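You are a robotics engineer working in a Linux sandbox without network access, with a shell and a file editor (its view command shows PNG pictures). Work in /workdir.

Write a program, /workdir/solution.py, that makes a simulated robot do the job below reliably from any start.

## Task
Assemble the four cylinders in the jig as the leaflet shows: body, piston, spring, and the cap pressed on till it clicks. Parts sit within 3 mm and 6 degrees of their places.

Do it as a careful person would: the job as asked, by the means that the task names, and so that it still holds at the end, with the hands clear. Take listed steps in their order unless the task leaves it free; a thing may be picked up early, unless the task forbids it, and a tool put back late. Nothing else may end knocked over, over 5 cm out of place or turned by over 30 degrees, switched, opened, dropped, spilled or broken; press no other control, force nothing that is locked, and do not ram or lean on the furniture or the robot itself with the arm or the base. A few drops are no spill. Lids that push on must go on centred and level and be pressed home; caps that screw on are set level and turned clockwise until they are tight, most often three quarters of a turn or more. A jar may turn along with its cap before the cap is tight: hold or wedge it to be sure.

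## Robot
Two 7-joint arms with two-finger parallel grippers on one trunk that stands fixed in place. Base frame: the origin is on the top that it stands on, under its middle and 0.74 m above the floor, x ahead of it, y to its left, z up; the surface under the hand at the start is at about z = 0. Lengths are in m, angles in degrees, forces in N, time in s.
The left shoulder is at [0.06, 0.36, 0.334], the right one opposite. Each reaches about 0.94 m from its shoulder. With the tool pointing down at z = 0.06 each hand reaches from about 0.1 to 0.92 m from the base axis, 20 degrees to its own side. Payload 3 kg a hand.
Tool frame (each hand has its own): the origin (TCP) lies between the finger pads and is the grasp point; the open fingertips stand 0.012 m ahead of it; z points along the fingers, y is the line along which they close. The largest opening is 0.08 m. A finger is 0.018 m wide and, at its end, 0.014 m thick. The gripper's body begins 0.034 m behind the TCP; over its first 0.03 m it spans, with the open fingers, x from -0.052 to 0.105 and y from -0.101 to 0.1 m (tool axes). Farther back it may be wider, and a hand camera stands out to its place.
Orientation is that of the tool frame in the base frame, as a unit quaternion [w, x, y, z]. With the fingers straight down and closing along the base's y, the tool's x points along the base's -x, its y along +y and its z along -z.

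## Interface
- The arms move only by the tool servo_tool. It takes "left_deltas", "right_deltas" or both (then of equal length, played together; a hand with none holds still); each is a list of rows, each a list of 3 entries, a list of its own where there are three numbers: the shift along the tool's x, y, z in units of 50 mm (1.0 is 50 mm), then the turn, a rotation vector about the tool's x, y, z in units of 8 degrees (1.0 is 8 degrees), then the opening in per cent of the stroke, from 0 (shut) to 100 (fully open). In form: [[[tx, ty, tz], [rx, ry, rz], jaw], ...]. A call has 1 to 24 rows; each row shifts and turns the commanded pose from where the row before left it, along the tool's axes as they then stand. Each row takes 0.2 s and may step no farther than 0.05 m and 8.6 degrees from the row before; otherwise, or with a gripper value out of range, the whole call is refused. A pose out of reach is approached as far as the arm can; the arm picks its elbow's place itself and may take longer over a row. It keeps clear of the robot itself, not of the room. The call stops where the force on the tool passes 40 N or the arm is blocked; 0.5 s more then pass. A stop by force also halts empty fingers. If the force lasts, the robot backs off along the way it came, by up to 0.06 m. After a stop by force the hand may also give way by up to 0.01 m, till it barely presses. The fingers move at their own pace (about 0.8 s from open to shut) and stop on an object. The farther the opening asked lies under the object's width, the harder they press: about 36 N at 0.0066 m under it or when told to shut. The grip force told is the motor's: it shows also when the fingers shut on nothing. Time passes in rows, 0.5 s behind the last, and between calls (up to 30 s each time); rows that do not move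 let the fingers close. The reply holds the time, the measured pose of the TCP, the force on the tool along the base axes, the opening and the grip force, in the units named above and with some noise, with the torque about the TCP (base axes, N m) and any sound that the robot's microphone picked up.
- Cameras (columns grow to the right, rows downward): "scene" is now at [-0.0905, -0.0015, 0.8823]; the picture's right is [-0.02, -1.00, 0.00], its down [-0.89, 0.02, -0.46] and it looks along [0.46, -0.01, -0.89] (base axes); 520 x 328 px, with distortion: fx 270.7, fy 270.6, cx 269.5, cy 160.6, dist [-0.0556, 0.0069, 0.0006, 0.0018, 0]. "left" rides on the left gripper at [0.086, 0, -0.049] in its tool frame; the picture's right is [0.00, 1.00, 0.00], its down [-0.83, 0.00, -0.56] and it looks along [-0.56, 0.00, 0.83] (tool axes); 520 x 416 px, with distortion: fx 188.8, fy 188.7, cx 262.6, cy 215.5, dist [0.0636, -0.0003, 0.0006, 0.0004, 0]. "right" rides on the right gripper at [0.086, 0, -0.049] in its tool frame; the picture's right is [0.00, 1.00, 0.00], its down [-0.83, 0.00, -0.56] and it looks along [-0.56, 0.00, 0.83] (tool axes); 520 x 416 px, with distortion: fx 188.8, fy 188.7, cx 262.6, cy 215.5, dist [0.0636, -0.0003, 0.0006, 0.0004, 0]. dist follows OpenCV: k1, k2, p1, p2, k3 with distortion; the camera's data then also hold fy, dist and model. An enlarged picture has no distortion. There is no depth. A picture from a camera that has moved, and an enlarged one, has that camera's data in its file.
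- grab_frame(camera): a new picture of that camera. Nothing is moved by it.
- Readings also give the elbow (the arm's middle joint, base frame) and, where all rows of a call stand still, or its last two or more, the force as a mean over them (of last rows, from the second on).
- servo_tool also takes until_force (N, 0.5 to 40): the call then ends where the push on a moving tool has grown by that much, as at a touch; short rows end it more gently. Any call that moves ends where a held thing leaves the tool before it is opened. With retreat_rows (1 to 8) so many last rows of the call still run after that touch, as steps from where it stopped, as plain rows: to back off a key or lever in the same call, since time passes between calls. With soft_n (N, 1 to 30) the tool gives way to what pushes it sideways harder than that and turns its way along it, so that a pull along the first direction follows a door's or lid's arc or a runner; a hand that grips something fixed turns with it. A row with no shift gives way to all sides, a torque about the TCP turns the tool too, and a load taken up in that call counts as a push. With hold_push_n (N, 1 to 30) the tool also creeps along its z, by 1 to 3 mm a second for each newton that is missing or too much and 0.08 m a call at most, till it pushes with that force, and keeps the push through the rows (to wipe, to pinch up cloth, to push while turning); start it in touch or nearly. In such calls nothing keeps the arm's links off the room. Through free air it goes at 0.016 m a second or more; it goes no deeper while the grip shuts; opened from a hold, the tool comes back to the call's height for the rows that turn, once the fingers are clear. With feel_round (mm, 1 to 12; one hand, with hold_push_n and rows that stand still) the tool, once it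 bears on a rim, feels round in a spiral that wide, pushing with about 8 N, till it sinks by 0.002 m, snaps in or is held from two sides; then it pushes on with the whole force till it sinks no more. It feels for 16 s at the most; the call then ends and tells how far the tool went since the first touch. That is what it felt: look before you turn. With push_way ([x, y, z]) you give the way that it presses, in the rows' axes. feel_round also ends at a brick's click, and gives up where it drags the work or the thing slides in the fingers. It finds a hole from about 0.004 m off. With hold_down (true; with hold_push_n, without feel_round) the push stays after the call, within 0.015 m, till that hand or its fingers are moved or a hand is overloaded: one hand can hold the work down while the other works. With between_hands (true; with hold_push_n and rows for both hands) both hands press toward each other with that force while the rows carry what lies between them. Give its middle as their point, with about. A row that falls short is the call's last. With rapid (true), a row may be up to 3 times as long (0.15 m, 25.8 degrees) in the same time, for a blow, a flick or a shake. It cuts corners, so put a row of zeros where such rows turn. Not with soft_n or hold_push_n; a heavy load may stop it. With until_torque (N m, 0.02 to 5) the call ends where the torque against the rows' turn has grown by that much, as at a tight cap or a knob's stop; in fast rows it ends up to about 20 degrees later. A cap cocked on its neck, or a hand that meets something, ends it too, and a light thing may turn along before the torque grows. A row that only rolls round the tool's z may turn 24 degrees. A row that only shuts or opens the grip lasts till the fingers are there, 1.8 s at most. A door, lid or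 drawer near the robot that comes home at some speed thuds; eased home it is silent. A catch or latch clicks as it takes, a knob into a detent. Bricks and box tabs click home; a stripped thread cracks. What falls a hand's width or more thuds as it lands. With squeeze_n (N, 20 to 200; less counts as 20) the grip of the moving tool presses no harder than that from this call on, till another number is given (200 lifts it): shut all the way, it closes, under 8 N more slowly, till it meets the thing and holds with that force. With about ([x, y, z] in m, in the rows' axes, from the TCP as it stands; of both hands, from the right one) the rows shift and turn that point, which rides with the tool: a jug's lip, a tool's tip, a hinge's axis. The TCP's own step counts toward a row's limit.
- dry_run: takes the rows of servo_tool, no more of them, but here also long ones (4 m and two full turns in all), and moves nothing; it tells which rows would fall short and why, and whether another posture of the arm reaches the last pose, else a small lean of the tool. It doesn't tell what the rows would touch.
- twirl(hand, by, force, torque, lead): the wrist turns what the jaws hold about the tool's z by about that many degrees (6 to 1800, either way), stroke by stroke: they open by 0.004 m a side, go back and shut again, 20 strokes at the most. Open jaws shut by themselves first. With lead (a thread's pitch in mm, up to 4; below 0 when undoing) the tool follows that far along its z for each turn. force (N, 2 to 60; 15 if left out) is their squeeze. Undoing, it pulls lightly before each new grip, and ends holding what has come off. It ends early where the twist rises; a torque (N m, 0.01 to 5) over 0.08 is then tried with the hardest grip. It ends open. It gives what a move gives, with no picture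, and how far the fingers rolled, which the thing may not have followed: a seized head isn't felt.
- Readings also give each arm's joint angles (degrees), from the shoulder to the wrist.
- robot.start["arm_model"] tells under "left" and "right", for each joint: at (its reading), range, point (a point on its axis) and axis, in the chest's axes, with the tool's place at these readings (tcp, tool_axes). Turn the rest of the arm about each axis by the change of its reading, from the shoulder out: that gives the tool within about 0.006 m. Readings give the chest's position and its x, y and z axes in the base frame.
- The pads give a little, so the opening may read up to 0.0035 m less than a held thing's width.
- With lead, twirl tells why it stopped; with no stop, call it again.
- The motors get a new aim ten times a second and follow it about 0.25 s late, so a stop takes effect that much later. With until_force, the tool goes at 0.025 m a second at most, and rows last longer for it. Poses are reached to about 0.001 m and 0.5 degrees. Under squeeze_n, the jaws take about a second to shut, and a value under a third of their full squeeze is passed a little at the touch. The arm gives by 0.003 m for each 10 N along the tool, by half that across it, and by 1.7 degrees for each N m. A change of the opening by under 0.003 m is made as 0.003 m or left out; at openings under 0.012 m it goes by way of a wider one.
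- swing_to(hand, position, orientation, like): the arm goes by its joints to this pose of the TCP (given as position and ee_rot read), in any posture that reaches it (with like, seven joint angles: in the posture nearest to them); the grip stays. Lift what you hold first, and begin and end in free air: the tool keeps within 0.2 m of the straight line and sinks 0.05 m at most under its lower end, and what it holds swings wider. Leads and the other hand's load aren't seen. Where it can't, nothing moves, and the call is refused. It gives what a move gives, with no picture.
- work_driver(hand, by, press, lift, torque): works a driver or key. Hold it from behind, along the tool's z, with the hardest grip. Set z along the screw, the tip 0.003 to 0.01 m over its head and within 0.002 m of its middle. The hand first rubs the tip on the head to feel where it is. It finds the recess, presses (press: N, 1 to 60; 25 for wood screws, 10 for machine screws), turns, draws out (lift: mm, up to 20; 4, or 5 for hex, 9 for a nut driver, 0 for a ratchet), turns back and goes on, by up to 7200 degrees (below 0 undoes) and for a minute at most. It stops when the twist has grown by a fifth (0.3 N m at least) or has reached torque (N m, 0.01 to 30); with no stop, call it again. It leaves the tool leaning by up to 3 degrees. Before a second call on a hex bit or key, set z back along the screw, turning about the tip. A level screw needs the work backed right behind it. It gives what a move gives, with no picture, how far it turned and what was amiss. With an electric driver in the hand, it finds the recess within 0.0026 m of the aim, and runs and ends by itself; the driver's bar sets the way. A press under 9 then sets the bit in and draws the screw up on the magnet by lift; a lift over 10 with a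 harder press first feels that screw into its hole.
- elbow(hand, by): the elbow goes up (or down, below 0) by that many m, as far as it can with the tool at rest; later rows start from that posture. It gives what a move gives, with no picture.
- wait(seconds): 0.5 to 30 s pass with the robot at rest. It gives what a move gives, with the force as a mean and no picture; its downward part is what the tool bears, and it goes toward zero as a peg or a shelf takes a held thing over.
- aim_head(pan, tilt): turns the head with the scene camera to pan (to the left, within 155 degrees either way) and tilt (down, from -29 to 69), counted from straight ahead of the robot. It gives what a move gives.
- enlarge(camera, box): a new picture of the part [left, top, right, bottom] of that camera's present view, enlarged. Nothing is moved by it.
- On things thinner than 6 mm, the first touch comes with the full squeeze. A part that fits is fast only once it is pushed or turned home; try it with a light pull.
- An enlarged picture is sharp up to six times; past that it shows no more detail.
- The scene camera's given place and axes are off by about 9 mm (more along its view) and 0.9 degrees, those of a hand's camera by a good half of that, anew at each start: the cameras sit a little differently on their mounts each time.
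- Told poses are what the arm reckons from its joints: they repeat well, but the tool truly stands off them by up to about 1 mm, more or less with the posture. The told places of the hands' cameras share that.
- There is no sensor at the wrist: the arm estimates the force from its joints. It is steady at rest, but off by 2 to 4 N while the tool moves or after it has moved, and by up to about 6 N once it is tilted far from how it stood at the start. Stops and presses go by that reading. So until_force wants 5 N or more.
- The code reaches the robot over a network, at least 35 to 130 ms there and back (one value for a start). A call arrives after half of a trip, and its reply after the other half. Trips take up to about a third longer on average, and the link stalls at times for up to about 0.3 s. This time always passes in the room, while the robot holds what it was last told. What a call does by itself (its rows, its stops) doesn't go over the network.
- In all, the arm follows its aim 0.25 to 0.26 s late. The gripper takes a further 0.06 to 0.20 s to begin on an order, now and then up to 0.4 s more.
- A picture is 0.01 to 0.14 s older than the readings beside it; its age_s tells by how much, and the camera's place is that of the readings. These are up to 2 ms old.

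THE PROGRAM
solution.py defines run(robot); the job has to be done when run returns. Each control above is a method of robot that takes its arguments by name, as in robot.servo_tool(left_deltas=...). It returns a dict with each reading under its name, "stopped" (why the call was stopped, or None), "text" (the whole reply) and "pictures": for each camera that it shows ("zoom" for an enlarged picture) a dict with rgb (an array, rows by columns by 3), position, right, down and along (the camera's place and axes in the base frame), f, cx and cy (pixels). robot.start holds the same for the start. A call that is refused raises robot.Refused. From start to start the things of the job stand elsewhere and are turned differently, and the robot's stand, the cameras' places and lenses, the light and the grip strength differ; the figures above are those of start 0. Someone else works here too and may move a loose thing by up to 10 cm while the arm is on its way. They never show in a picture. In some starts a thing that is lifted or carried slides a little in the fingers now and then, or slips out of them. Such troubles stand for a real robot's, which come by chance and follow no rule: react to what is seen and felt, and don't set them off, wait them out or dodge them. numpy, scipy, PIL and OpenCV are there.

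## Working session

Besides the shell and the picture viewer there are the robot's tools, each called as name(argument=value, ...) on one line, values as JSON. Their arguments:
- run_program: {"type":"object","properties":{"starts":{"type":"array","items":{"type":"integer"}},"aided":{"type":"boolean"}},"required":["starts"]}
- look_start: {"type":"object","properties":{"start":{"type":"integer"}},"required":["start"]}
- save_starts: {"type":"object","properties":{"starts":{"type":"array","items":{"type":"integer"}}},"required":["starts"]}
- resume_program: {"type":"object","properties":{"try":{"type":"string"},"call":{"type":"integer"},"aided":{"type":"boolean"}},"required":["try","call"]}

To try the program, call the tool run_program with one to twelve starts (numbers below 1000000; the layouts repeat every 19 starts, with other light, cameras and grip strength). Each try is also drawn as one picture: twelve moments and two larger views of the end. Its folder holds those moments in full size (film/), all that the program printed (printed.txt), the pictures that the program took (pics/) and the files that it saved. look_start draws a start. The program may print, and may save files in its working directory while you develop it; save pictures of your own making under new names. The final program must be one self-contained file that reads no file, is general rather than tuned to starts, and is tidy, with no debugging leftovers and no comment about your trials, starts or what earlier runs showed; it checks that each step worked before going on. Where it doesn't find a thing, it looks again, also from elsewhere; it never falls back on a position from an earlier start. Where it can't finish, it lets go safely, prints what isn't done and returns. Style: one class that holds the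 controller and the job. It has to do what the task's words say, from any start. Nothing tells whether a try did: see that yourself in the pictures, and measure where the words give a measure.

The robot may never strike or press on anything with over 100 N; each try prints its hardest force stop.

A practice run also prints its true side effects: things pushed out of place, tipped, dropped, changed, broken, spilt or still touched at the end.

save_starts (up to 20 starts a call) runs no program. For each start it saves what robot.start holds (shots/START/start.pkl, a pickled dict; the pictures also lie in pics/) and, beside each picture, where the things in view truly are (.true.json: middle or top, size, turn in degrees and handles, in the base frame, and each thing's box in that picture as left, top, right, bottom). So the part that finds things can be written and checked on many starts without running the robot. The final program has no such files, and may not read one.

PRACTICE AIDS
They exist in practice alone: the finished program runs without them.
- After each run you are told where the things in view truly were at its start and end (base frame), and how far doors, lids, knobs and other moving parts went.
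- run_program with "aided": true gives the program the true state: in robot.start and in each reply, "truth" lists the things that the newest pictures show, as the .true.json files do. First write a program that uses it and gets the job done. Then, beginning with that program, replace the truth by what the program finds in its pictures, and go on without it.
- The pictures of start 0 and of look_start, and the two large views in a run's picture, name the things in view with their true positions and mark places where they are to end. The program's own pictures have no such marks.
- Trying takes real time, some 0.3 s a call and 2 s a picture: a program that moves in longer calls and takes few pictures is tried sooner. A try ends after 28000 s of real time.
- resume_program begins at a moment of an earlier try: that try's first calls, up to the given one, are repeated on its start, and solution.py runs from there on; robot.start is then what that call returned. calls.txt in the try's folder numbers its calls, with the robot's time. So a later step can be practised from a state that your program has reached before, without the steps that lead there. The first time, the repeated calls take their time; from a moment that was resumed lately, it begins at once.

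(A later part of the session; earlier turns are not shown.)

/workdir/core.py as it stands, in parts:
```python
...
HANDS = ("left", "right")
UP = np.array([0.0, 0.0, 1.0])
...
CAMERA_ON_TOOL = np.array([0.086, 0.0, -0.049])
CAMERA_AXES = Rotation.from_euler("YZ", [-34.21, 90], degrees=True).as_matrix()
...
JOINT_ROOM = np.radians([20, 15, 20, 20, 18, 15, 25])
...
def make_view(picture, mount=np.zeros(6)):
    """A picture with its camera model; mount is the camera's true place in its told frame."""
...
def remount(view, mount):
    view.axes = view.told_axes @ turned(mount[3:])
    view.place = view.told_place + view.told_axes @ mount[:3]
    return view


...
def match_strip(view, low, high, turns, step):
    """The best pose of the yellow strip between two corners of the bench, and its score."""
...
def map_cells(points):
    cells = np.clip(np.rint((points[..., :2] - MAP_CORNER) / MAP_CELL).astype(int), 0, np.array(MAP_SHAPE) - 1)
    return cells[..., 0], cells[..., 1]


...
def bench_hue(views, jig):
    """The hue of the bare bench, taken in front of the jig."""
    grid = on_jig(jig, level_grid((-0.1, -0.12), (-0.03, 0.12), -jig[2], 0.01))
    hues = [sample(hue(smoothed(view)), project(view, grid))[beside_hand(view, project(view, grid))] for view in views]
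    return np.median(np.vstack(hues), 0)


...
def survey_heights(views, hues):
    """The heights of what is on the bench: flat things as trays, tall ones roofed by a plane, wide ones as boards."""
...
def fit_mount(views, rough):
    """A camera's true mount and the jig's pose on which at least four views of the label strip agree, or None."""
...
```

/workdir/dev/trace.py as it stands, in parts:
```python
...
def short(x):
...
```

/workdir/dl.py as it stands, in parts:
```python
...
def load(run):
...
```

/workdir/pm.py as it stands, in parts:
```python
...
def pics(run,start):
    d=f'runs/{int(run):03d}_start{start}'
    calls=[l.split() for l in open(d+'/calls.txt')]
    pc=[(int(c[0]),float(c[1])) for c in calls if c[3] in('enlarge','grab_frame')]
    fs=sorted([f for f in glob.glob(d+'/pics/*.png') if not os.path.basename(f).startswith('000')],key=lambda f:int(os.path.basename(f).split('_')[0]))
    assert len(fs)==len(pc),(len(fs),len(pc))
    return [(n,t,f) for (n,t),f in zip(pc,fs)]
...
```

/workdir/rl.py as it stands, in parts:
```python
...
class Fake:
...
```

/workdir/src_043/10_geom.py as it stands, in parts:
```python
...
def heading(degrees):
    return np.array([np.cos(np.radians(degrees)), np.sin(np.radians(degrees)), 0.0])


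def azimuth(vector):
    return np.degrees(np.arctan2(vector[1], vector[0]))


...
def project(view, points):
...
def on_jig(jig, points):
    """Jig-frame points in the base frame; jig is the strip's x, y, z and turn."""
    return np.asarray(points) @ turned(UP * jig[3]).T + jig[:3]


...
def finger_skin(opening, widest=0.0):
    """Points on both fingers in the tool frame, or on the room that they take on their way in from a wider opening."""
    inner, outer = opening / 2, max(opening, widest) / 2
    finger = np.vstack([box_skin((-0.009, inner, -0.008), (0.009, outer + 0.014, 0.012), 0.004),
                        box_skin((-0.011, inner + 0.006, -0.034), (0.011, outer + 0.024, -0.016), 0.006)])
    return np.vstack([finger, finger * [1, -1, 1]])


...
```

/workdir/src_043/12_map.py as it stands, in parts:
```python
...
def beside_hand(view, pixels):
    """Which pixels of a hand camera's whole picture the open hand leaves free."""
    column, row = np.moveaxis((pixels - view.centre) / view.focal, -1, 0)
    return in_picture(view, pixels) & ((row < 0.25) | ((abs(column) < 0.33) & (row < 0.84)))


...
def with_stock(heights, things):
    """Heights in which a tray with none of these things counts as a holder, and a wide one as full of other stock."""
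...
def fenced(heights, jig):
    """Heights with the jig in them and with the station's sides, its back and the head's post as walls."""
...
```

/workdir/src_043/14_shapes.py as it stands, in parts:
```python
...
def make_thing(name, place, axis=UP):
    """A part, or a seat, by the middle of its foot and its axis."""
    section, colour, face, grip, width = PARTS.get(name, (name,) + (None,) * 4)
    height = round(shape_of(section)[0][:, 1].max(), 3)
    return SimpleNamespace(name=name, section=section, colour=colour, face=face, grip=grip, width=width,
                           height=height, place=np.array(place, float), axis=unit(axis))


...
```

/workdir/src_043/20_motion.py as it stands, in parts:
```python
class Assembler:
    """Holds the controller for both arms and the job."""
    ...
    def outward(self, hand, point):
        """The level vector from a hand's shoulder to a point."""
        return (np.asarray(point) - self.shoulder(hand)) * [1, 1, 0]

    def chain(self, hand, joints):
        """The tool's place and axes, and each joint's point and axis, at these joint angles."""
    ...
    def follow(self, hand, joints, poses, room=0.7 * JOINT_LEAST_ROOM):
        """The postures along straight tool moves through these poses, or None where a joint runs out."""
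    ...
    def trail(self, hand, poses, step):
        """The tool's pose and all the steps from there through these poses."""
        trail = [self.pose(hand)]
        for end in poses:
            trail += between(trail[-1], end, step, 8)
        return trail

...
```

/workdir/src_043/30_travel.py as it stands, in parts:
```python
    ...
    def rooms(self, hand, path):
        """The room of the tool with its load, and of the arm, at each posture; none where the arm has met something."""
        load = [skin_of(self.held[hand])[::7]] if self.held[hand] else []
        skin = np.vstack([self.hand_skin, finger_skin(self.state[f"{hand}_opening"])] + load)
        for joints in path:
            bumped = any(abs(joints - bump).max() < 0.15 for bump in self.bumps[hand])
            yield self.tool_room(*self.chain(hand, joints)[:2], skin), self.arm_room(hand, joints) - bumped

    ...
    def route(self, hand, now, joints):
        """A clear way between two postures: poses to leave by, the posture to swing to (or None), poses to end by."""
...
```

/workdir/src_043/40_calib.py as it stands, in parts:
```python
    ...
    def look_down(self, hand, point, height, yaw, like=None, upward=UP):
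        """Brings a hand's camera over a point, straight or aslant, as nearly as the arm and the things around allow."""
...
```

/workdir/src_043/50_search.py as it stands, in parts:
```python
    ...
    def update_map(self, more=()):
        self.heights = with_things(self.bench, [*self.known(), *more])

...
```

```bash
cd /workdir && awk '$1>=140&&$1<=222{printf "%s:%s(%.1f) ",$1,substr($4,1,2),$2-t}{t=$2}' runs/043_start311/calls.txt; python3 pm.py 43 311 148 222 6
```

```text
140:se(0.8) 141:se(1.7) 142:se(1.7) 143:se(1.3) 144:sw(3.4) 145:se(1.3) 146:se(1.2) 147:se(3.0) 148:en(0.2) 149:se(1.8) 150:en(0.1) 151:se(1.5) 152:en(0.2) 153:se(1.6) 154:se(1.2) 155:se(4.5) 156:en(0.2) 157:se(2.1) 158:en(0.1) 159:se(8.6) 160:en(0.1) 161:se(2.2) 162:se(1.2) 163:se(1.7) 164:se(3.6) 165:se(1.6) 166:se(1.7) 167:se(3.0) 168:en(0.1) 169:se(1.4) 170:en(0.1) 171:se(1.3) 172:se(1.4) 173:se(2.5) 174:se(1.4) 175:se(1.5) 176:en(0.1) 177:se(7.9) 178:se(2.4) 179:se(5.7) 180:se(3.0) 181:en(0.1) 182:se(2.4) 183:se(1.1) 184:sw(3.1) 185:se(1.5) 186:se(1.7) 187:se(3.6) 188:se(1.6) 189:se(1.6) 190:se(2.8) 191:en(0.1) 192:se(1.3) 193:sw(3.7) 194:se(1.4) 195:en(0.1) 196:se(1.3) 197:se(1.5) 198:se(2.5) 199:se(1.4) 200:se(1.4) 201:en(0.2) 202:se(4.5) 203:en(0.1) 204:se(1.9) 205:se(1.2) 206:se(1.7) 207:se(3.6) 208:se(1.4) 209:se(1.7) 210:se(1.5) 211:sw(4.9) 212:se(1.2) 213:en(0.1) 214:se(1.4) 215:en(0.1) 216:se(1.3) 217:se(1.2) 218:se(2.4) 219:se(1.5) 220:se(1.4) 221:en(0.2) 222:se(2.9) 
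```

View /workdir/o.png

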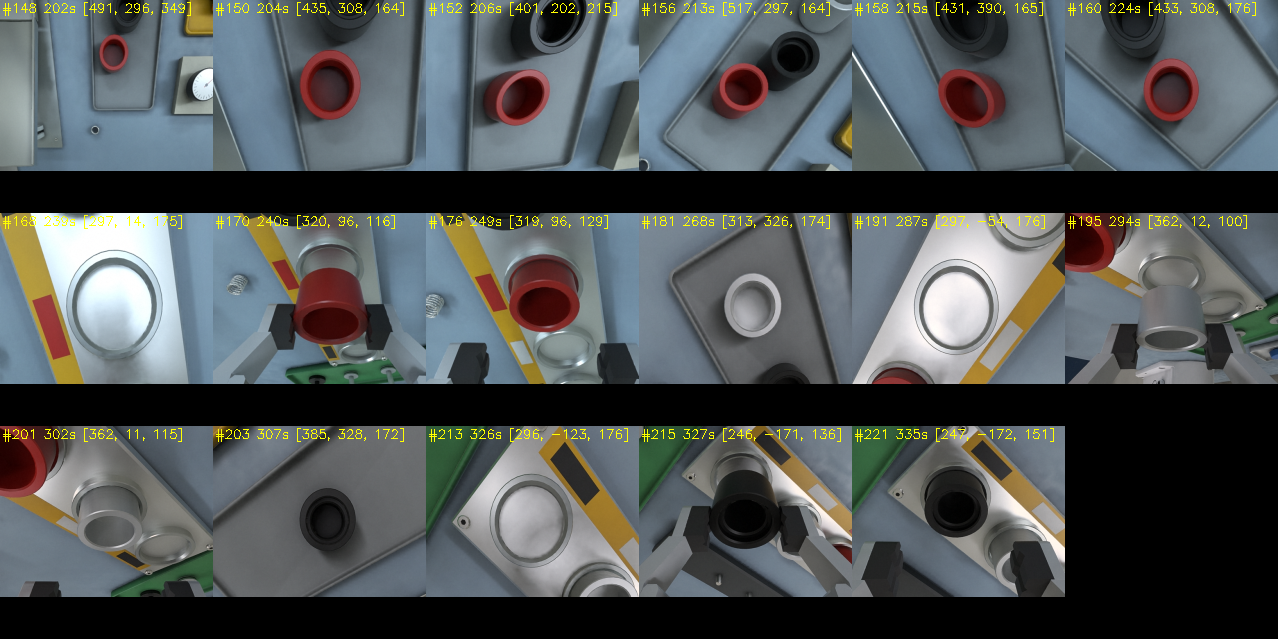

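```bash
cd /workdir && cat > solution.py <<'EOF'
def run(robot):
    s = robot.start
    print([l for l in s['text'].split('\n') if not l.startswith(('chest', 'head', 'truth', 'right'))], s['stopped'])
    robot.grab_frame(camera='left'); r = robot.grab_frame(camera='scene')
    print([(t['name'], t['centre'], t.get('size')) for t in r['truth']])
EOF
```

```text
(no output)
```

resume_program(try="043_start311", call=153, aided=true)

```text
start 311: the program ran to its end; ended at 207 s after 2 calls; force stops 1, the hardest at 40 N; side effects: none; picture: runs/050_start311/film.png
truly, at the start (base frame, m): black cylinder body middle [0.368, 0.18, 0.041], turned -90.0 degrees; small silver piston middle [0.33, -0.215, 0.024], turned -84.0 degrees; red cylinder body middle [0.458, 0.327, 0.017], turned -90.0 degrees; large black piston middle [0.211, -0.227, 0.024], turned -84.0 degrees; return spring middle [0.536, 0.281, 0.007], turned -65.0 degrees; silver cylinder body middle [0.314, 0.327, 0.017], turned -90.0 degrees; large black piston middle [0.39, -0.21, 0.024], turned -84.0 degrees; black cylinder body middle [0.386, 0.327, 0.017], turned -90.0 degrees; small silver piston middle [0.271, -0.221, 0.024], turned -84.0 degrees; blue end cap middle [0.288, -0.359, 0.01], turned -91.0 degrees; blue end cap middle [0.356, -0.36, 0.01], turned -91.0 degrees; blue end cap middle [0.424, -0.362, 0.01], turned -91.0 degrees; blue end cap middle [0.492, -0.363, 0.01], turned -91.0 degrees; leaflet middle [0.634, -0.082, 0.133], turned -89.0 degrees; pressure gauge middle [0.473, 0.437, 0.027], turned -90.0 degrees; green air coupling middle [0.473, 0.493, 0.027], turned -90.0 degrees
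truly, at the end (base frame, m): black cylinder body middle [0.298, 0.082, 0.027], turned -90.0 degrees; small silver piston middle [0.33, -0.215, 0.024], turned -84.0 degrees; return spring middle [0.189, 0.199, 0.007], turned -150.0 degrees; red cylinder body middle [0.433, 0.31, 0.017], turned -90.0 degrees; large black piston middle [0.211, -0.227, 0.024], turned -84.0 degrees; return spring middle [0.536, 0.281, 0.007], turned -65.0 degrees; silver cylinder body middle [0.314, 0.327, 0.017], turned -90.0 degrees; large black piston middle [0.39, -0.21, 0.024], turned -84.0 degrees; return spring middle [0.209, 0.01, 0.007], turned -64.0 degrees; black cylinder body middle [0.386, 0.327, 0.017], turned -90.0 degrees; small silver piston middle [0.271, -0.221, 0.024], turned -84.0 degrees; blue end cap middle [0.288, -0.359, 0.01], turned -91.0 degrees; blue end cap middle [0.356, -0.36, 0.01], turned -91.0 degrees; blue end cap middle [0.424, -0.362, 0.01], turned -91.0 degrees; blue end cap middle [0.492, -0.363, 0.01], turned -91.0 degrees; long grey tray middle [0.386, 0.327, 0.005], turned -90.0 degrees
['time: 207.1', 'left_position: [0.5198, 0.2593, 0.1237]', 'left_ee_rot: [-0.13, -0.116, 0.984, -0.03]', 'left_ft_force: [-1.1, 0.1, -0.4]', 'left_moment: [0.09, -0.15, 0.1]', 'left_opening: 0.08', 'left_grip_force: 0.1', 'left_joint angles: [5.4, 13.6, 4.9, 133.4, 9.0, 46.6, 16.8]', 'left_elbow: [0.213, 0.339, 0.622]', "left joints allow a turn about the tool's z of: [270.0, -100.0]", 'stops so far: 1, the hardest at 40 N', 'stopped in row 5 (left hand): the force on the tool passed its limit at 40 N (the readings are from after the stop); the commanded pose is now the measured one'] stopped in row 5 (left hand): the force on the tool passed its limit at 40 N (the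 readings are from after the stop); the commanded pose is now the measured one
[('black cylinder body', [0.298, 0.082, 0.027], [0.04, 0.04, 0.025]), ('small silver piston', [0.33, -0.215, 0.024], [0.023, 0.023, 0.039]), ('red cylinder body', [0.433, 0.31, 0.017], [0.04, 0.04, 0.025]), ('large black piston', [0.211, -0.227, 0.024], [0.029, 0.029, 0.039]), ('return spring', [0.536, 0.281, 0.007], [0.014, 0.014, 0.014]), ('silver cylinder body', [0.314, 0.327, 0.017], [0.04, 0.04, 0.025]), ('large black piston', [0.39, -0.21, 0.024], [0.029, 0.029, 0.039]), ('black cylinder body', [0.386, 0.327, 0.017], [0.04, 0.04, 0.025]), ('small silver piston', [0.271, -0.221, 0.024], [0.023, 0.023, 0.039]), ('blue end cap', [0.288, -0.359, 0.01], [0.04, 0.04, 0.012]), ('blue end cap', [0.356, -0.36, 0.01], [0.04, 0.04, 0.012]), ('blue end cap', [0.424, -0.362, 0.01], [0.04, 0.04, 0.012]), ('blue end cap', [0.492, -0.363, 0.01], [0.04, 0.04, 0.012]), ('long grey tray', [0.386, 0.327, 0.005], [0.1, 0.24, 0.01]), ('pressure gauge', [0.473, 0.437, 0.027], [0.04, 0.04, 0.046]), ('green air coupling', [0.473, 0.493, 0.027], [0.018, 0.018, 0.046])]
```

```bash
cd /workdir && cp final_043.py solution.py && ls runs/050_start311/pics runs/050_start311/film && python3 - <<'EOF'
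import cv2,glob,numpy as np
fs=sorted(glob.glob('runs/050_start311/pics/*.png'))[-2:]
ims=[cv2.imread(f) for f in fs]; ims=[cv2.resize(i,None,fx=1.23,fy=1.23) for i in ims]
H=max(i.shape[0] for i in ims)
cv2.imwrite('o.png',np.hstack([np.pad(i,((0,H-i.shape[0]),(0,0),(0,0))) for i in ims]))
EOF
cat rl.py
```

```text
runs/050_start311/film:
00_187s.png
01_187s.png
02_197s.png
03_197s.png
04_197s.png
05_197s.png
06_207s.png
07_207s.png
08_207s.png
09_207s.png
10_207s.png
11_207s.png

runs/050_start311/pics:
182_left.json
182_left.png
183_scene.json
183_scene.png
from t12 import *
import core,glob,os
exec(open('/workdir/dev/trace.py').read().split('def run')[0])
def run_dir(r,s): return f'/workdir/runs/{r:03d}_start{s}'
def calls(L,name): return [l for l in L if l.get('call')==name]
def pics(L,c,tag=None):
    M={l['hand']:l['mount'] for l in L if l.get('note') and 'mount' in l}; out=[]
    for l in L:
        if 'pic' in l and c['n0']<l['n']<=c['n'] and (tag is None or l['tag']==tag):
            v=make_view(l['pic'],M.get(l['cam'],np.zeros(6))); v.l=l; out.append(v)
    return out
def tool(l,h):
    w,x,y,z=l['state'][h+'_ee_rot']; return np.array(l['state'][h+'_position']),Rotation.from_quat([x,y,z,w]).as_matrix()
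def draw(v,things,s=1):
    im=bgr(v,s); p,_=outline(things,v.place)
    for u in project(v,p): cv2.circle(im,tuple(np.int32(np.rint(((u+0.5)*s-0.5)*16))),8,(0,0,255),-1,cv2.LINE_AA,4)
    return im
def nearest(l,th):
    c=[t for t in l['truth'] or [] if NAMES.get(t['name'])==th.name]
    return min(c,key=lambda t:np.linalg.norm(t['centre']-middle_of(th))) if c else None
class Fake:
    class Refused(Exception): pass
    def __init__(s,k): s.start=pickle.load(open(f'/workdir/shots/{k%19}/start.pkl','rb'))
def rebuild(L,n,s=0):
    "an Assembler as it was after robot call n"
    a=Assembler(Fake(s))
    for l in L:
        if l['n']>n: break
        if l.get('reply'): a.state=l['state']
        if 'mount' in l: a.mount[l['hand']]=l['mount']; a.jig[l['hand']]=l['jig']
        if 'bench' in l: a.bench=np.float32(l['bench'])
        if 'call' in l: a.parts,a.stacks,a.seats=l['parts'],l['stacks'],l['seats']
    a.update_map(); return a
```

View /workdir/o.png

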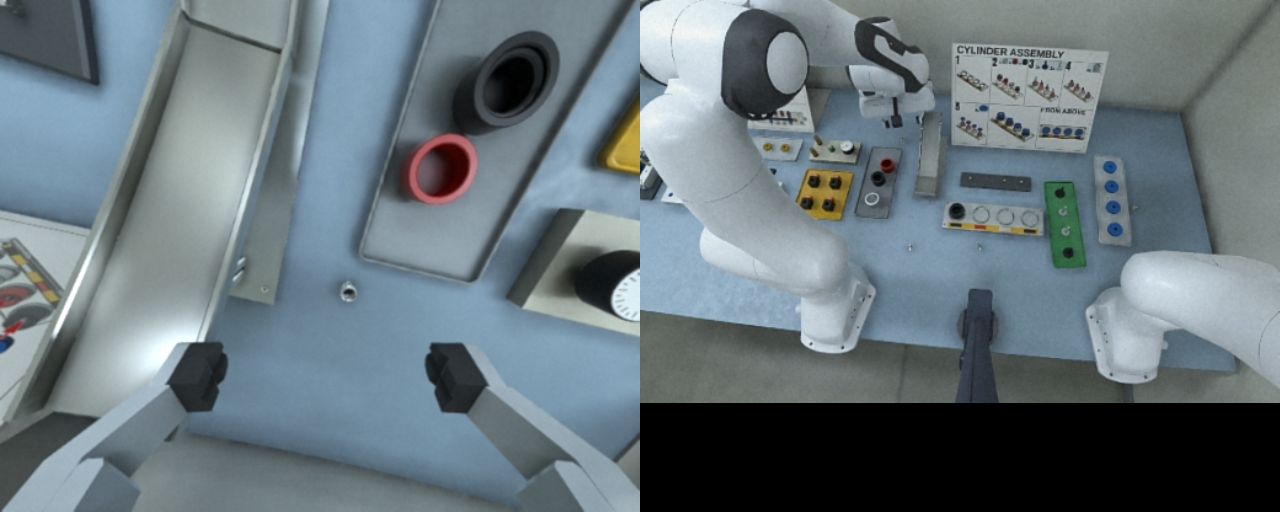

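```bash
cd /workdir && python3 - <<'EOF'
import json,glob,collections
names=collections.defaultdict(list)
for f in glob.glob('shots/*/pics/*.true.json')+glob.glob('shots/*/*.true.json'):
    j=json.load(open(f)); j=j if isinstance(j,list) else j.get('things',j)
    for t in j: names[t['name']].append(t)
for k,v in names.items(): print(k,len(v),{a:b for a,b in v[0].items() if a not in('name','box')})
EOF
cat t12.py | head -30; ls -d runs/03[3-9]_* runs/04[0-2]_* | tr '\n' ' '
```

```text
black cylinder body 234 {'centre': [0.368, 0.18, 0.041], 'size': [0.04, 0.04, 0.025], 'yaw': -90.0, 'tilt': 0, 'foot_top_z': [0.028, 0.053]}
small silver piston 231 {'centre': [0.318, -0.262, 0.024], 'size': [0.023, 0.023, 0.039], 'yaw': -98.0, 'tilt': 0, 'foot_top_z': [0.004, 0.043]}
return spring 219 {'centre': [0.49, 0.386, 0.007], 'size': [0.014, 0.014, 0.014], 'yaw': -73.0, 'tilt': 0, 'foot_top_z': [0.0, 0.014]}
red cylinder body 117 {'centre': [0.406, 0.308, 0.017], 'size': [0.04, 0.04, 0.025], 'yaw': -96.0, 'tilt': 0, 'foot_top_z': [0.004, 0.029]}
large black piston 234 {'centre': [0.2, -0.244, 0.024], 'size': [0.029, 0.029, 0.039], 'yaw': -98.0, 'tilt': 0, 'foot_top_z': [0.004, 0.043]}
silver cylinder body 114 {'centre': [0.263, 0.322, 0.017], 'size': [0.04, 0.04, 0.025], 'yaw': -96.0, 'tilt': 0, 'foot_top_z': [0.004, 0.029]}
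blue end cap 456 {'centre': [0.272, -0.403, 0.01], 'size': [0.04, 0.04, 0.012], 'yaw': -93.0, 'tilt': 0, 'foot_top_z': [0.004, 0.016]}
pressure gauge 78 {'centre': [0.473, 0.437, 0.027], 'size': [0.04, 0.04, 0.046], 'yaw': -90.0, 'tilt': 0, 'foot_top_z': [0.004, 0.05]}
leaflet 105 {'centre': [0.642, -0.08, 0.133], 'size': [0.42, 0.193, 0.265], 'yaw': -90.0, 'tilt': 0, 'foot_top_z': [0.0, 0.265]}
green air coupling 36 {'centre': [0.473, 0.493, 0.027], 'size': [0.018, 0.018, 0.046], 'yaw': -90.0, 'tilt': 0, 'foot_top_z': [0.004, 0.05]}
long green tray 15 {'centre': [0.398, -0.441, 0.005], 'size': [0.09, 0.26, 0.01], 'yaw': -89.0, 'tilt': 0, 'foot_top_z': [0.0, 0.01]}
exhaust silencer 3 {'centre': [0.451, 0.64, 0.029], 'size': [0.016, 0.016, 0.05], 'yaw': -90.0, 'tilt': 0, 'foot_top_z': [0.004, 0.054]}
long grey tray 12 {'centre': [0.463, 0.366, 0.005], 'size': [0.1, 0.24, 0.01], 'yaw': -100.0, 'tilt': 0, 'foot_top_z': [0.0, 0.01]}
spring holder 9 {'centre': [0.424, 0.054, 0.009], 'size': [0.21, 0.048, 0.018], 'yaw': -84.0, 'tilt': 0, 'foot_top_z': [0.0, 0.018]}
long white tray 9 {'centre': [0.333, -0.573, 0.005], 'size': [0.09, 0.29, 0.01], 'yaw': -98.0, 'tilt': 0, 'foot_top_z': [0.0, 0.01]}
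from dl import *
from core import *
import sys,time,pickle
NAMES={'black cylinder body':'black body','red cylinder body':'red body','silver cylinder body':'silver body','small silver piston':'silver piston','large black piston':'black piston','return spring':'spring','blue end cap':'cap'}
def truth(s):
    return [t for t in pickle.load(open(f'cache/map{s}.pkl','rb'))[3] if t['name'] in NAMES]
def aim(v):
    d=v.axes@np.r_[(np.array(v.rgb.shape[1::-1])/2-v.centre)/v.focal,1]; return v.place-d*v.place[2]/d[2]
if __name__=='__main__':
  for s in sys.argv[1:]:
    L=load('cache/s'+s); V=views(L,'tile'); T=truth(s); t0=time.time()
    out={}
    for name,z,tilt in [('black body',.003,0),('black body',.028,0),('red body',.003,0),('silver piston',.003,0),('black piston',.003,0),('cap',.003,0),('spring',.003,0),('spring',.002,90)]:
        pk=[]
        for v in V:
            c=aim(v)+UP*z
            things=[resting(name,c,tilt,y) for y in (range(0,180,15) if tilt else [0])]
            sh,m=match_map(v,things,0.13,0.001); m=m.max(0)
            for i in np.argwhere((m==ndimage.maximum_filter(m,15))&(m>0.15)): pk.append((m[tuple(i)],c+sh[tuple(i)]))
        pk.sort(key=lambda p:-p[0]); keep=[]
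        for p in pk:
            if all(np.linalg.norm(p[1]-q[1])>0.012 for q in keep): keep.append(p)
        o=[]
        for sc,p in keep[:9]:
            t=min(T,key=lambda t:np.linalg.norm(np.array(t['centre'][:2])-p[:2])); d=np.linalg.norm(np.array(t['centre'][:2])-p[:2])
            o.append(f"{sc:.2f}"+(''.join(w[0] for w in NAMES[t['name']].split()).upper()+('L' if t['tilt'] else '') if d<0.008 else '-'))
        print(s,name,z,tilt,len(keep),' '.join(o))
    print(time.time()-t0)
runs/033_start120 runs/033_start121 runs/033_start122 runs/033_start123 runs/033_start124 runs/033_start125 runs/033_start126 runs/033_start127 runs/034_start128 runs/034_start129 runs/034_start130 runs/034_start131 runs/034_start132 runs/034_start133 runs/034_start134 runs/034_start135 runs/034_start136 runs/034_start137 runs/034_start138 runs/034_start139 runs/035_start140 runs/035_start141 runs/035_start142 runs/035_start143 runs/036_start144 runs/036_start145 runs/036_start146 runs/036_start147 runs/036_start148 runs/036_start149 runs/036_start150 runs/036_start151 runs/037_start152 runs/037_start153 runs/037_start154 runs/037_start155 runs/037_start156 runs/037_start157 runs/037_start158 runs/037_start159 runs/037_start160 runs/037_start161 runs/037_start162 runs/037_start163 runs/038_start200 runs/038_start201 runs/038_start202 runs/038_start203 runs/038_start204 runs/038_start205 runs/038_start206 runs/038_start207 runs/038_start208 runs/038_start209 runs/038_start210 runs/038_start211 runs/039_start205 runs/039_start207 runs/040_start205 runs/041_start207 runs/042_start164 runs/042_start165 runs/042_start166 runs/042_start167 runs/042_start168 runs/042_start169 runs/042_start170 runs/042_start186 runs/042_start224 runs/042_start226 runs/042_start243 runs/042_start245 
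```

```bash
cd /workdir && cat > um.py <<'EOF'
"""Rebuild the survey of an unaided run from its pictures."""
import sys,json,os,pickle
from core import *
from pm import pics
def pic(f):
    j=json.load(open(f[:-3]+'json')); j['rgb']=cv2.imread(f)[...,::-1].copy(); return j
def survey(run,start):
    c=f'cache/um{run}_{start}.pkl'
    if os.path.exists(c): return pickle.load(open(c,'rb'))
    P=pics(run,start); rough=None; cal={'left':[],'right':[]}; whole={'left':[],'right':[]}; prev=''
    for n,t,f in P:
        cam=f.split('_')[-1][:-4]
        if n>135: break
        if cam=='scene': rough=match_strip(make_view(pic(f)),(0.1,-0.5),(0.6,0.5),np.radians(np.arange(-30,31,3)),0.003)[1]
        elif cam!='zoom': (whole if prev=='zoom' else cal)[cam].append(make_view(pic(f)))
        prev=cam
    views,hues,jigs,mounts=[],[],[],{}
    for h in HANDS:
        m,j=fit_mount(cal[h],rough); jigs.append(j); mounts[h]=m
        V=[remount(v,m) for v in whole[h]]; views+=V; hues+=[bench_hue(V,j)]*len(V)
    out=views,hues,np.mean(jigs,0),mounts; pickle.dump(out,open(c,'wb')); return out
if __name__=='__main__':
    ims=[]
    for s in sys.argv[2:]:
        views,hues,jig,_=survey(int(sys.argv[1]),int(s)); H=survey_heights(views,hues)
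        i0,j0=map_cells(np.array([0.28,jig[1]+0.05])); sub=H[i0:i0+190,j0:j0+120][::-1,::-1]
        im=cv2.applyColorMap(np.uint8(np.clip(sub/0.27,0,1)**0.7*255),cv2.COLORMAP_TURBO); im=cv2.resize(im,None,fx=1.75,fy=1.75,interpolation=cv2.INTER_NEAREST)
        cv2.putText(im,s,(2,12),0,0.45,(255,255,255),1); ims.append(im)
        y=jig[1]+0.2; print(s,np.round(jig,3),' '.join(f"{x:.2f}:{H[map_cells(np.array([[x,y+d] for d in np.arange(-0.03,0.05,0.0025)]))].max()*1e3:.0f}" for x in np.arange(0.34,0.71,0.02)))
    while len(ims)%6: ims.append(ims[0]*0)
    cv2.imwrite('o.png',np.vstack([np.hstack(ims[i:i+6]) for i in range(0,len(ims),6)]))
EOF
python3 um.py 43 311 300 301 302 303 304 305 306 307 308 309 310
```

```text
311 [ 0.261 -0.021  0.014 -0.003] 0.34:0 0.36:40 0.38:40 0.40:40 0.42:40 0.44:52 0.46:65 0.48:77 0.50:90 0.52:102 0.54:115 0.56:127 0.58:0 0.60:0 0.62:0 0.64:0 0.66:0 0.68:0 0.70:0
300 [0.262 0.08  0.014 0.001] 0.34:0 0.36:40 0.38:40 0.40:40 0.42:43 0.44:55 0.46:67 0.48:79 0.50:91 0.52:103 0.54:115 0.56:127 0.58:0 0.60:0 0.62:0 0.64:0 0.66:0 0.68:0 0.70:0
301 [0.262 0.03  0.014 0.001] 0.34:0 0.36:40 0.38:40 0.40:40 0.42:44 0.44:55 0.46:67 0.48:78 0.50:90 0.52:102 0.54:113 0.56:125 0.58:0 0.60:0 0.62:0 0.64:0 0.66:0 0.68:0 0.70:0
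302 [ 0.262 -0.02   0.014  0.   ] 0.34:0 0.36:40 0.38:40 0.40:40 0.42:45 0.44:56 0.46:67 0.48:78 0.50:89 0.52:99 0.54:110 0.56:121 0.58:0 0.60:0 0.62:0 0.64:0 0.66:0 0.68:0 0.70:0
303 [ 0.261 -0.02   0.014  0.   ] 0.34:40 0.36:40 0.38:40 0.40:40 0.42:40 0.44:49 0.46:62 0.48:75 0.50:88 0.52:101 0.54:114 0.56:127 0.58:0 0.60:0 0.62:0 0.64:0 0.66:0 0.68:0 0.70:0
304 [ 0.262 -0.02   0.014  0.001] 0.34:0 0.36:40 0.38:40 0.40:40 0.42:44 0.44:56 0.46:67 0.48:79 0.50:90 0.52:102 0.54:113 0.56:125 0.58:0 0.60:0 0.62:0 0.64:0 0.66:0 0.68:0 0.70:0
305 [ 0.262  0.08   0.014 -0.001] 0.34:0 0.36:40 0.38:40 0.40:40 0.42:40 0.44:51 0.46:63 0.48:76 0.50:89 0.52:101 0.54:114 0.56:126 0.58:0 0.60:0 0.62:0 0.64:0 0.66:0 0.68:0 0.70:0
306 [ 0.261 -0.22   0.014  0.003] 0.34:0 0.36:40 0.38:40 0.40:40 0.42:44 0.44:55 0.46:66 0.48:77 0.50:88 0.52:99 0.54:109 0.56:120 0.58:0 0.60:0 0.62:0 0.64:0 0.66:0 0.68:0 0.70:0
307 [ 0.261 -0.02   0.014  0.001] 0.34:40 0.36:40 0.38:40 0.40:40 0.42:41 0.44:53 0.46:65 0.48:77 0.50:89 0.52:101 0.54:113 0.56:125 0.58:0 0.60:0 0.62:0 0.64:0 0.66:0 0.68:0 0.70:0
308 [ 0.262  0.03   0.014 -0.002] 0.34:0 0.36:40 0.38:40 0.40:40 0.42:45 0.44:56 0.46:68 0.48:79 0.50:90 0.52:101 0.54:112 0.56:124 0.58:0 0.60:0 0.62:0 0.64:0 0.66:0 0.68:0 0.70:0
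309 [ 0.262 -0.02   0.014 -0.002] 0.34:0 0.36:40 0.38:40 0.40:40 0.42:40 0.44:51 0.46:63 0.48:76 0.50:88 0.52:100 0.54:113 0.56:125 0.58:0 0.60:0 0.62:0 0.64:0 0.66:0 0.68:0 0.70:0
310 [ 0.262  0.08   0.014 -0.   ] 0.34:11 0.36:40 0.38:40 0.40:40 0.42:40 0.44:51 0.46:64 0.48:76 0.50:89 0.52:102 0.54:114 0.56:127 0.58:0 0.60:0 0.62:0 0.64:0 0.66:0 0.68:0 0.70:0
```

View /workdir/o.png

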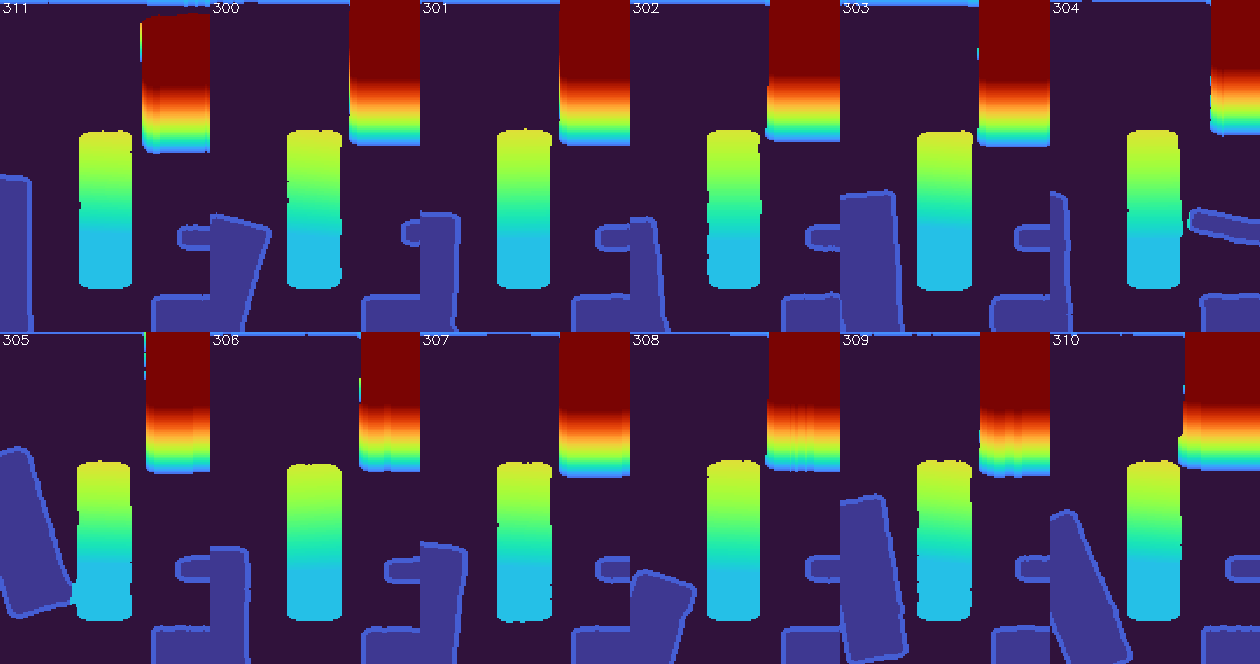

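```bash
cd /workdir && cat > t113.py <<'EOF'
from um import *
views,hues,jig,M=survey(43,311); H=survey_heights(views,hues)
c=np.array([0.56,0.18,0.11]); ims=[]
V=[v for v in views if beside_hand(v,project(v,c)) ]
V=sorted(V,key=lambda v:np.linalg.norm(v.place-c))[:12]
for v in V:
    u=project(v,c); s=3.2; A=np.array([[s,0,160-s*u[0]],[0,s,160-s*u[1]]])
    im=cv2.warpAffine(v.rgb[...,::-1].copy(),A,(320,320),flags=cv2.INTER_CUBIC)
    for y in (0.143,0.217):
        pts=np.array([[x,y,H[map_cells(np.array([x,0.18]))]] for x in np.arange(0.36,0.562,0.005)])
        for p in project(v,pts): cv2.circle(im,tuple(np.int32(A@np.r_[p,1])),1,(0,0,255),-1)
    cv2.putText(im,str(np.round(v.place*1e3).astype(int).tolist()),(2,12),0,0.42,(0,255,255),1); ims.append(im)
while len(ims)%4: ims.append(ims[0]*0)
cv2.imwrite('o.png',np.vstack([np.hstack(ims[i:i+4]) for i in range(0,len(ims),4)]))
EOF
python3 t113.py
```

```text
(no output)
```

View /workdir/o.png

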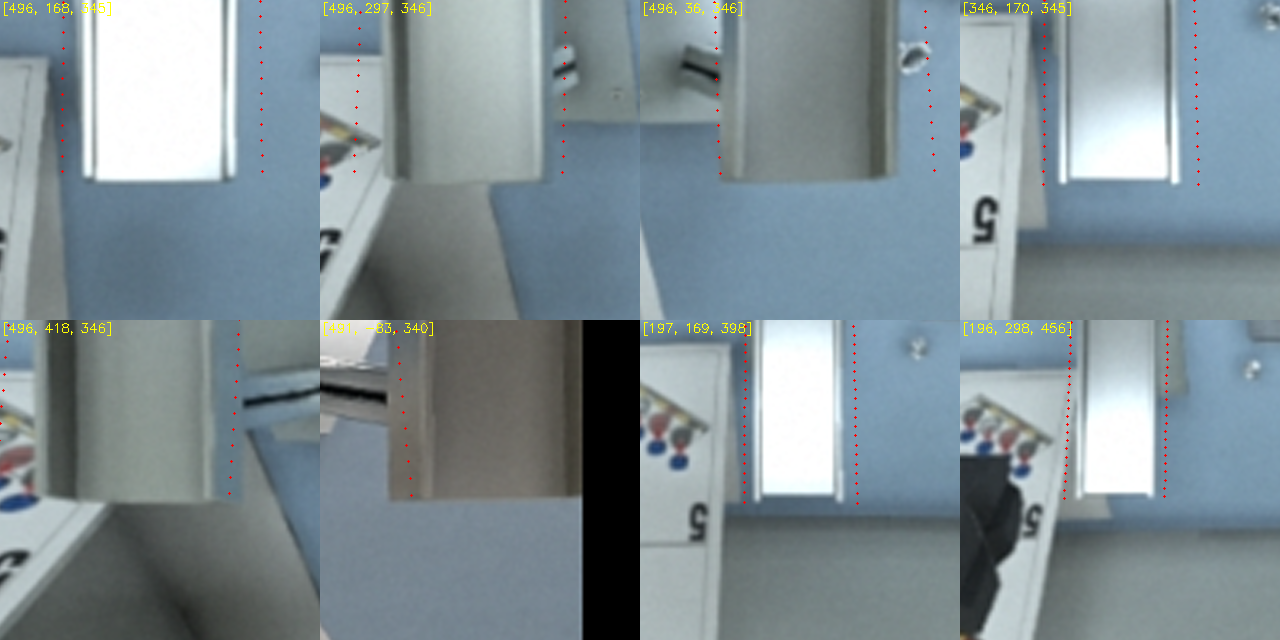

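```bash
cd /workdir && cat > t114.py <<'EOF'
from um import *
from rl import Fake, short
np.set_printoptions(precision=3,suppress=True,linewidth=200)
views,hues,jig,M=survey(43,311); H=fenced(survey_heights(views,hues),jig)
a=Assembler(Fake(311)); a.mount.update(M); a.jig={h:jig for h in HANDS}
a.parts=[make_thing('black body',[0.386,0.327,0.004]),make_thing('silver body',[0.314,0.327,0.004]),make_thing('spring',[0.536,0.281,0]),make_thing('cap',[0.288,-0.359,0.004]),make_thing('silver piston',[0.33,-0.215,0.004])]
a.bench=with_stock(H,a.parts+[make_thing('seat',on_jig(jig,[0.0365,0,0]))]); a.update_map([make_thing('red body',[0.458,0.327,0.004])])
P={n:f for n,t,f in pics(43,311)}
def toolpose(n):
    v=make_view(pic(P[n])); axes=v.told_axes@CAMERA_AXES.T; return v.told_place-axes@CAMERA_ON_TOOL,axes
for n in (150,152,156,158): print(n,short(list(toolpose(n))))
q153=np.radians([5.4, 13.6, 4.9, 133.4, 9.0, 46.6, 16.8]); print('153',short(list(a.chain('left',q153)[:2])))
p,R=toolpose(152); q=a.follow('left',q153,[(p,R)],0*JOINT_ROOM)[-1]
x,y,z,w=Rotation.from_matrix(R).as_quat()
a.state=dict(a.state,**{'left_position':p,'left_ee_rot':[w,x,y,z],'left_joint angles':np.degrees(q),'left_opening':0.08})
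point=np.array([0.435,0.308,0.015]); yaw=azimuth(a.outward('left',point))
def travel(hand,place,axes,joints):
    print('goal',short([place,axes,joints])); r=a.route(hand,q,joints); print('route',len(r[0]),r[1] is not None,len(r[2]))
    skin=np.vstack([a.hand_skin,finger_skin(0.08)])
    print('coarse',np.round([t*1e3 for t,_ in a.rooms(hand,a.follow(hand,q,r[0]))],1))
    for pl,ax in a.trail(hand,r[0],0.01):
        pts=pl+skin@ax.T; room=pts[:,2]-a.heights[map_cells(pts)]; k=room.argmin()
        print(short([pl,ax]),'room %.1f'%(room[k]*1e3),'at',short(pts[k]),'tool',short(skin[k]))
    return True
a.travel=travel
a.look_down('left',point,0.15,yaw,upward=UP+0.55*heading(yaw))
EOF
python3 t114.py
```

```text
150 [[512.9, 297.2, 103.9], R(yaw -8 tilt 8)]
152 [[478.8, 191.4, 154.3], R(yaw -8 tilt 8)]
156 [[548.5, 321.0, 73.3], R(yaw 37 tilt 37)]
158 [[508.8, 378.9, 104.6], R(yaw -8 tilt 8)]
153 [[520.3, 259.1, 124.1], R(yaw 14 tilt 15)]
goal [[565.7, 333.7, 87.4], R(yaw 37 tilt 22), q[-2, 25, 1, 122, 16, 52, 25]]
route 7 False 0
coarse [ 63.6  63.6  63.6  43.9  22.6   3.3  38.1 103.2  95.5  95.5  72.9]
[[478.8, 191.4, 154.3], R(yaw -8 tilt 8)] room 63.6 at [479.5, 143.8, 141.1] tool [-9.0, -47.0, 12.0]
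[[478.8, 191.4, 154.3], R(yaw -8 tilt 8)] room 63.6 at [479.5, 143.8, 141.1] tool [-9.0, -47.0, 12.0]
[[478.8, 191.4, 154.3], R(yaw -8 tilt 8)] room 63.6 at [479.5, 143.8, 141.1] tool [-9.0, -47.0, 12.0]
[[484.6, 198.4, 152.2], R(yaw -5 tilt 9)] room 56.9 at [486.5, 143.9, 139.1] tool [-9.0, -54.0, 12.0]
[[490.3, 205.4, 150.0], R(yaw -3 tilt 9)] room 50.4 at [494.5, 151.0, 137.1] tool [-9.0, -54.0, 12.0]
[[496.1, 212.4, 147.9], R(yaw -0 tilt 10)] room 43.9 at [502.5, 158.2, 135.1] tool [-9.0, -54.0, 12.0]
[[501.8, 219.4, 145.7], R(yaw 2 tilt 11)] room 37.4 at [510.5, 165.5, 133.0] tool [-9.0, -54.0, 12.0]
[[507.6, 226.4, 143.6], R(yaw 5 tilt 12)] room 30.8 at [518.5, 172.9, 130.9] tool [-9.0, -54.0, 12.0]
[[513.3, 233.5, 141.4], R(yaw 7 tilt 13)] room 22.6 at [526.4, 180.5, 128.8] tool [-9.0, -54.0, 12.0]
[[518.2, 241.4, 138.9], R(yaw 10 tilt 13)] room 17.3 at [532.2, 195.9, 126.2] tool [-9.0, -47.0, 12.0]
[[523.1, 249.4, 136.4], R(yaw 12 tilt 14)] room 10.3 at [539.6, 201.0, 123.7] tool [-9.0, -50.5, 12.0]
[[527.9, 257.4, 134.0], R(yaw 15 tilt 15)] room 3.3 at [546.4, 209.7, 121.2] tool [-9.0, -50.5, 12.0]
[[532.8, 265.3, 131.5], R(yaw 17 tilt 16)] room -3.7 at [554.2, 215.1, 118.7] tool [-9.0, -54.0, 12.0]
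[[537.7, 273.3, 129.0], R(yaw 20 tilt 17)] room 6.8 at [551.3, 220.6, 119.1] tool [1.8, -54.0, 12.0]
[[542.5, 281.3, 126.5], R(yaw 22 tilt 17)] room 38.1 at [565.2, 198.1, 167.2] tool [22.0, -86.3, -34.0]
[[546.4, 290.0, 123.7], R(yaw 25 tilt 18)] room 77.6 at [573.1, 208.0, 164.5] tool [22.0, -86.3, -34.0]
[[550.3, 298.8, 121.0], R(yaw 27 tilt 19)] room 105.9 at [529.7, 348.6, 105.9] tool [-9.0, 54.0, 12.0]
[[554.1, 307.5, 118.2], R(yaw 30 tilt 20)] room 103.2 at [531.2, 356.4, 103.2] tool [-9.0, 54.0, 12.0]
[[558.0, 316.3, 115.5], R(yaw 32 tilt 20)] room 100.6 at [532.8, 364.1, 100.6] tool [-9.0, 54.0, 12.0]
[[561.8, 325.0, 112.7], R(yaw 35 tilt 21)] room 98.0 at [534.5, 371.7, 98.0] tool [-9.0, 54.0, 12.0]
[[565.7, 333.7, 110.0], R(yaw 37 tilt 22)] room 95.5 at [536.2, 379.1, 95.5] tool [-9.0, 54.0, 12.0]
[[565.7, 333.7, 110.0], R(yaw 37 tilt 22)] room 95.5 at [536.2, 379.1, 95.5] tool [-9.0, 54.0, 12.0]
[[565.7, 333.7, 102.5], R(yaw 37 tilt 22)] room 87.9 at [536.2, 379.1, 87.9] tool [-9.0, 54.0, 12.0]
[[565.7, 333.7, 94.9], R(yaw 37 tilt 22)] room 80.4 at [536.2, 379.1, 80.4] tool [-9.0, 54.0, 12.0]
[[565.7, 333.7, 87.4], R(yaw 37 tilt 22)] room 72.9 at [536.2, 379.1, 72.9] tool [-9.0, 54.0, 12.0]
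```

```bash
cd /workdir && cat kinsim.py; cat sub.py; ls cache | tr '\n' ' '; grep -l kinsim *.py
```

```text
# offline planning test: kinematics only, vision stubbed with the truth
from rl import *
import core, copy
LAY=pickle.load(open('cache/layouts.pkl','rb'))
class Kin(Fake):
    def bind(s,a):
        s.a=a; s.q={h:PARKED.copy() for h in HANDS}; s.op={h:0.08 for h in HANDS}; s.n=0; s.bad=[]; s.minroom=1; s.swings=0; s.maxq4=0; s.snap=False
    def reply(s,text=''):
        r={'stopped':None,'text':text}
        for h in HANDS:
            p,R=s.a.chain(h,s.q[h])[:2]; x,y,z,w=Rotation.from_matrix(R).as_quat()
            r.update({h+'_position':p,h+'_ee_rot':[w,x,y,z],h+'_joint angles':np.degrees(s.q[h]),h+'_opening':s.op[h],h+'_ft_force':[0,0,25 if s.snap else 0]})
        return r
    def servo_tool(s,**kw):
        s.n+=1; h='left' if 'left_deltas' in kw else 'right'; p,R=s.a.chain(h,s.q[h])[:2]; text=''
        for sh,tu,jaw in kw[h+'_deltas']:
            assert np.linalg.norm(sh)<=1.0001 and np.linalg.norm(tu)*8<=8.6
            p=p+R@np.array(sh)*0.05; R=R@turned(np.radians(np.array(tu)*8))
            q=s.a.solve(h,p,R,s.q[h])
            if q is None or s.a.overrun(h,q,0).any(): s.bad.append('reach'); return s.reply('out of reach')
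            s.q[h]=q; s.maxq4=max(s.maxq4,np.degrees(q[3]))
            s.op[h]=jaw*0.0008 if jaw else (s.a.held[h].width-0.001 if s.a.held[h] else 0)
        s.snap=abs(s.op[h]-PRESS_OPENING)<1e-4 and p[2]<0.06
        return s.reply('heard: snap' if s.snap else '')
    def swing_to(s,hand,position,orientation,like):
        s.n+=1; s.swings+=1; w,x,y,z=orientation
        s.q[hand]=s.a.solve(hand,np.array(position),Rotation.from_quat([x,y,z,w]).as_matrix(),np.radians(like)); return s.reply()
class Blind(Assembler):
    def measure(self,hand,things,reach,yaw,like=None):
        ok=self.look_down(hand,middle_of(things[0]),0.16,yaw,like)
        if not ok: self.ev.append('nolook:'+short(things[0])); return None
        lens=self.lens_at(hand,*self.pose(hand)); d=lens.place-middle_of(things[0]); sl=np.linalg.norm(d[:2])/d[2]
        if sl>0.1: self.ev.append(f'slant{sl:.1f}:{things[0].name}')
        self.saved=things[0]; return things
    def line_up(self,hand,seat): return self.seats[seat].place
    def enlarge(self,*a): return None
    def search_near(self,hand,name,point): self.ev.append('search:'+name); self.parts.append(self.picked)
    def pick(self,thing,seat): self.picked=thing; return super().pick(thing,seat)
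    def put_down(self,hand):
        n=self.held[hand].name; super().put_down(hand); self.ev.append('down:'+n+short(self.parts[-1].place)+('' if stands(self.parts[-1]) else 'LYING'))
    def ease_off(self,hand): self.ev.append('ease'); super().ease_off(hand)
    def lower(self,hand,place,axes,stretch):
        self.log.append((hand[0],round(np.degrees(np.arcsin(axes[2,0]))),round(float(self.strain(hand,self.joints(hand))),1))); return super().lower(hand,place,axes,stretch)
core.presence=lambda *a:1
def test(s,shift=(0,0)):
    J,bench,T=LAY[s]; R=Kin(s); a=Blind(R); R.bind(a); a.state=R.reply(); a.ev=[]; a.log=[]; d=np.r_[shift,0]
    jig=J['left']+np.r_[d,0]; a.jig={h:jig for h in HANDS}
    b=np.where(bench>1,0,bench); a.bench=fenced(np.roll(b,np.rint(np.array(shift)/MAP_CELL).astype(int),(0,1)),jig)
    a.parts=[resting(NAMES[t['name']],d+np.array(t['centre'][:2]+[t['foot_top_z'][0] if t['tilt']<45 else t['centre'][2]-0.007]),t['tilt']*(t['tilt']>45),t['yaw']+90) for t in T]
    for th in a.parts:
        if th.name=='spring': th.place+=UP*(a.floor_at(middle_of(th))-lowest(th))
    for label,colour in zip(label_middles(),('black','red','silver','black')):
        a.wanted.append([colour+' body','silver piston' if colour=='black' else 'black piston','spring','cap']); a.stacks.append([]); a.seats.append(make_thing('seat',on_jig(jig,label+[SEAT_BEHIND_STRIP,0,0])))
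    a.bench=with_stock(a.bench,a.parts+a.seats); a.update_map(); t0=time.time()
    try: a.assemble()
    except RuntimeError as e: a.ev.append('STOP '+str(e))
    a.finish()
    print(s,shift,[len(x) for x in a.stacks],len(a.pressed),'calls',R.n,'swings',R.swings,'q4 %.0f'%R.maxq4,'maxstrain',max(l[2] for l in a.log),'tilts',sorted(l[1] for l in a.log if l[1]),R.bad,*a.ev,'%.0fs'%(time.time()-t0),flush=True)
    return a
if __name__=='__main__':
    shift=tuple(map(float,sys.argv[1].split(',')))
    for s in map(int,sys.argv[2:]): test(s,shift)
def sub(p,*pairs):
    p='/workdir/src/'+p if '/' not in p else p
    s=open(p).read()
    for a,b in pairs:
        assert s.count(a)==1,(p,a,s.count(a)); s=s.replace(a,b)
    open(p,'w').write(s)
def between(p,a,b,new):
    p='/workdir/src/'+p if '/' not in p else p
    s=open(p).read(); i=s.index(a); j=s.index(b,i) if b else len(s)
    open(p,'w').write(s[:i]+new+s[j:])
cands.pkl held.pkl layouts.pkl map0.pkl map1.pkl map10.pkl map11.pkl map12.pkl map13.pkl map14.pkl map15.pkl map16.pkl map17.pkl map18.pkl map2.pkl map3.pkl map4.pkl map5.pkl map6.pkl map7.pkl map8.pkl map9.pkl rings.pkl s0 s1 s10 s11 s12 s13 s14 s15 s16 s17 s18 s2 s3 s4 s5 s6 s7 s8 s9 second.pkl stripes.pkl um43_300.pkl um43_301.pkl um43_302.pkl um43_303.pkl um43_304.pkl um43_305.pkl um43_306.pkl um43_307.pkl um43_308.pkl um43_309.pkl um43_310.pkl um43_311.pkl t42.py
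t59.py
t72.py
t75.py
```

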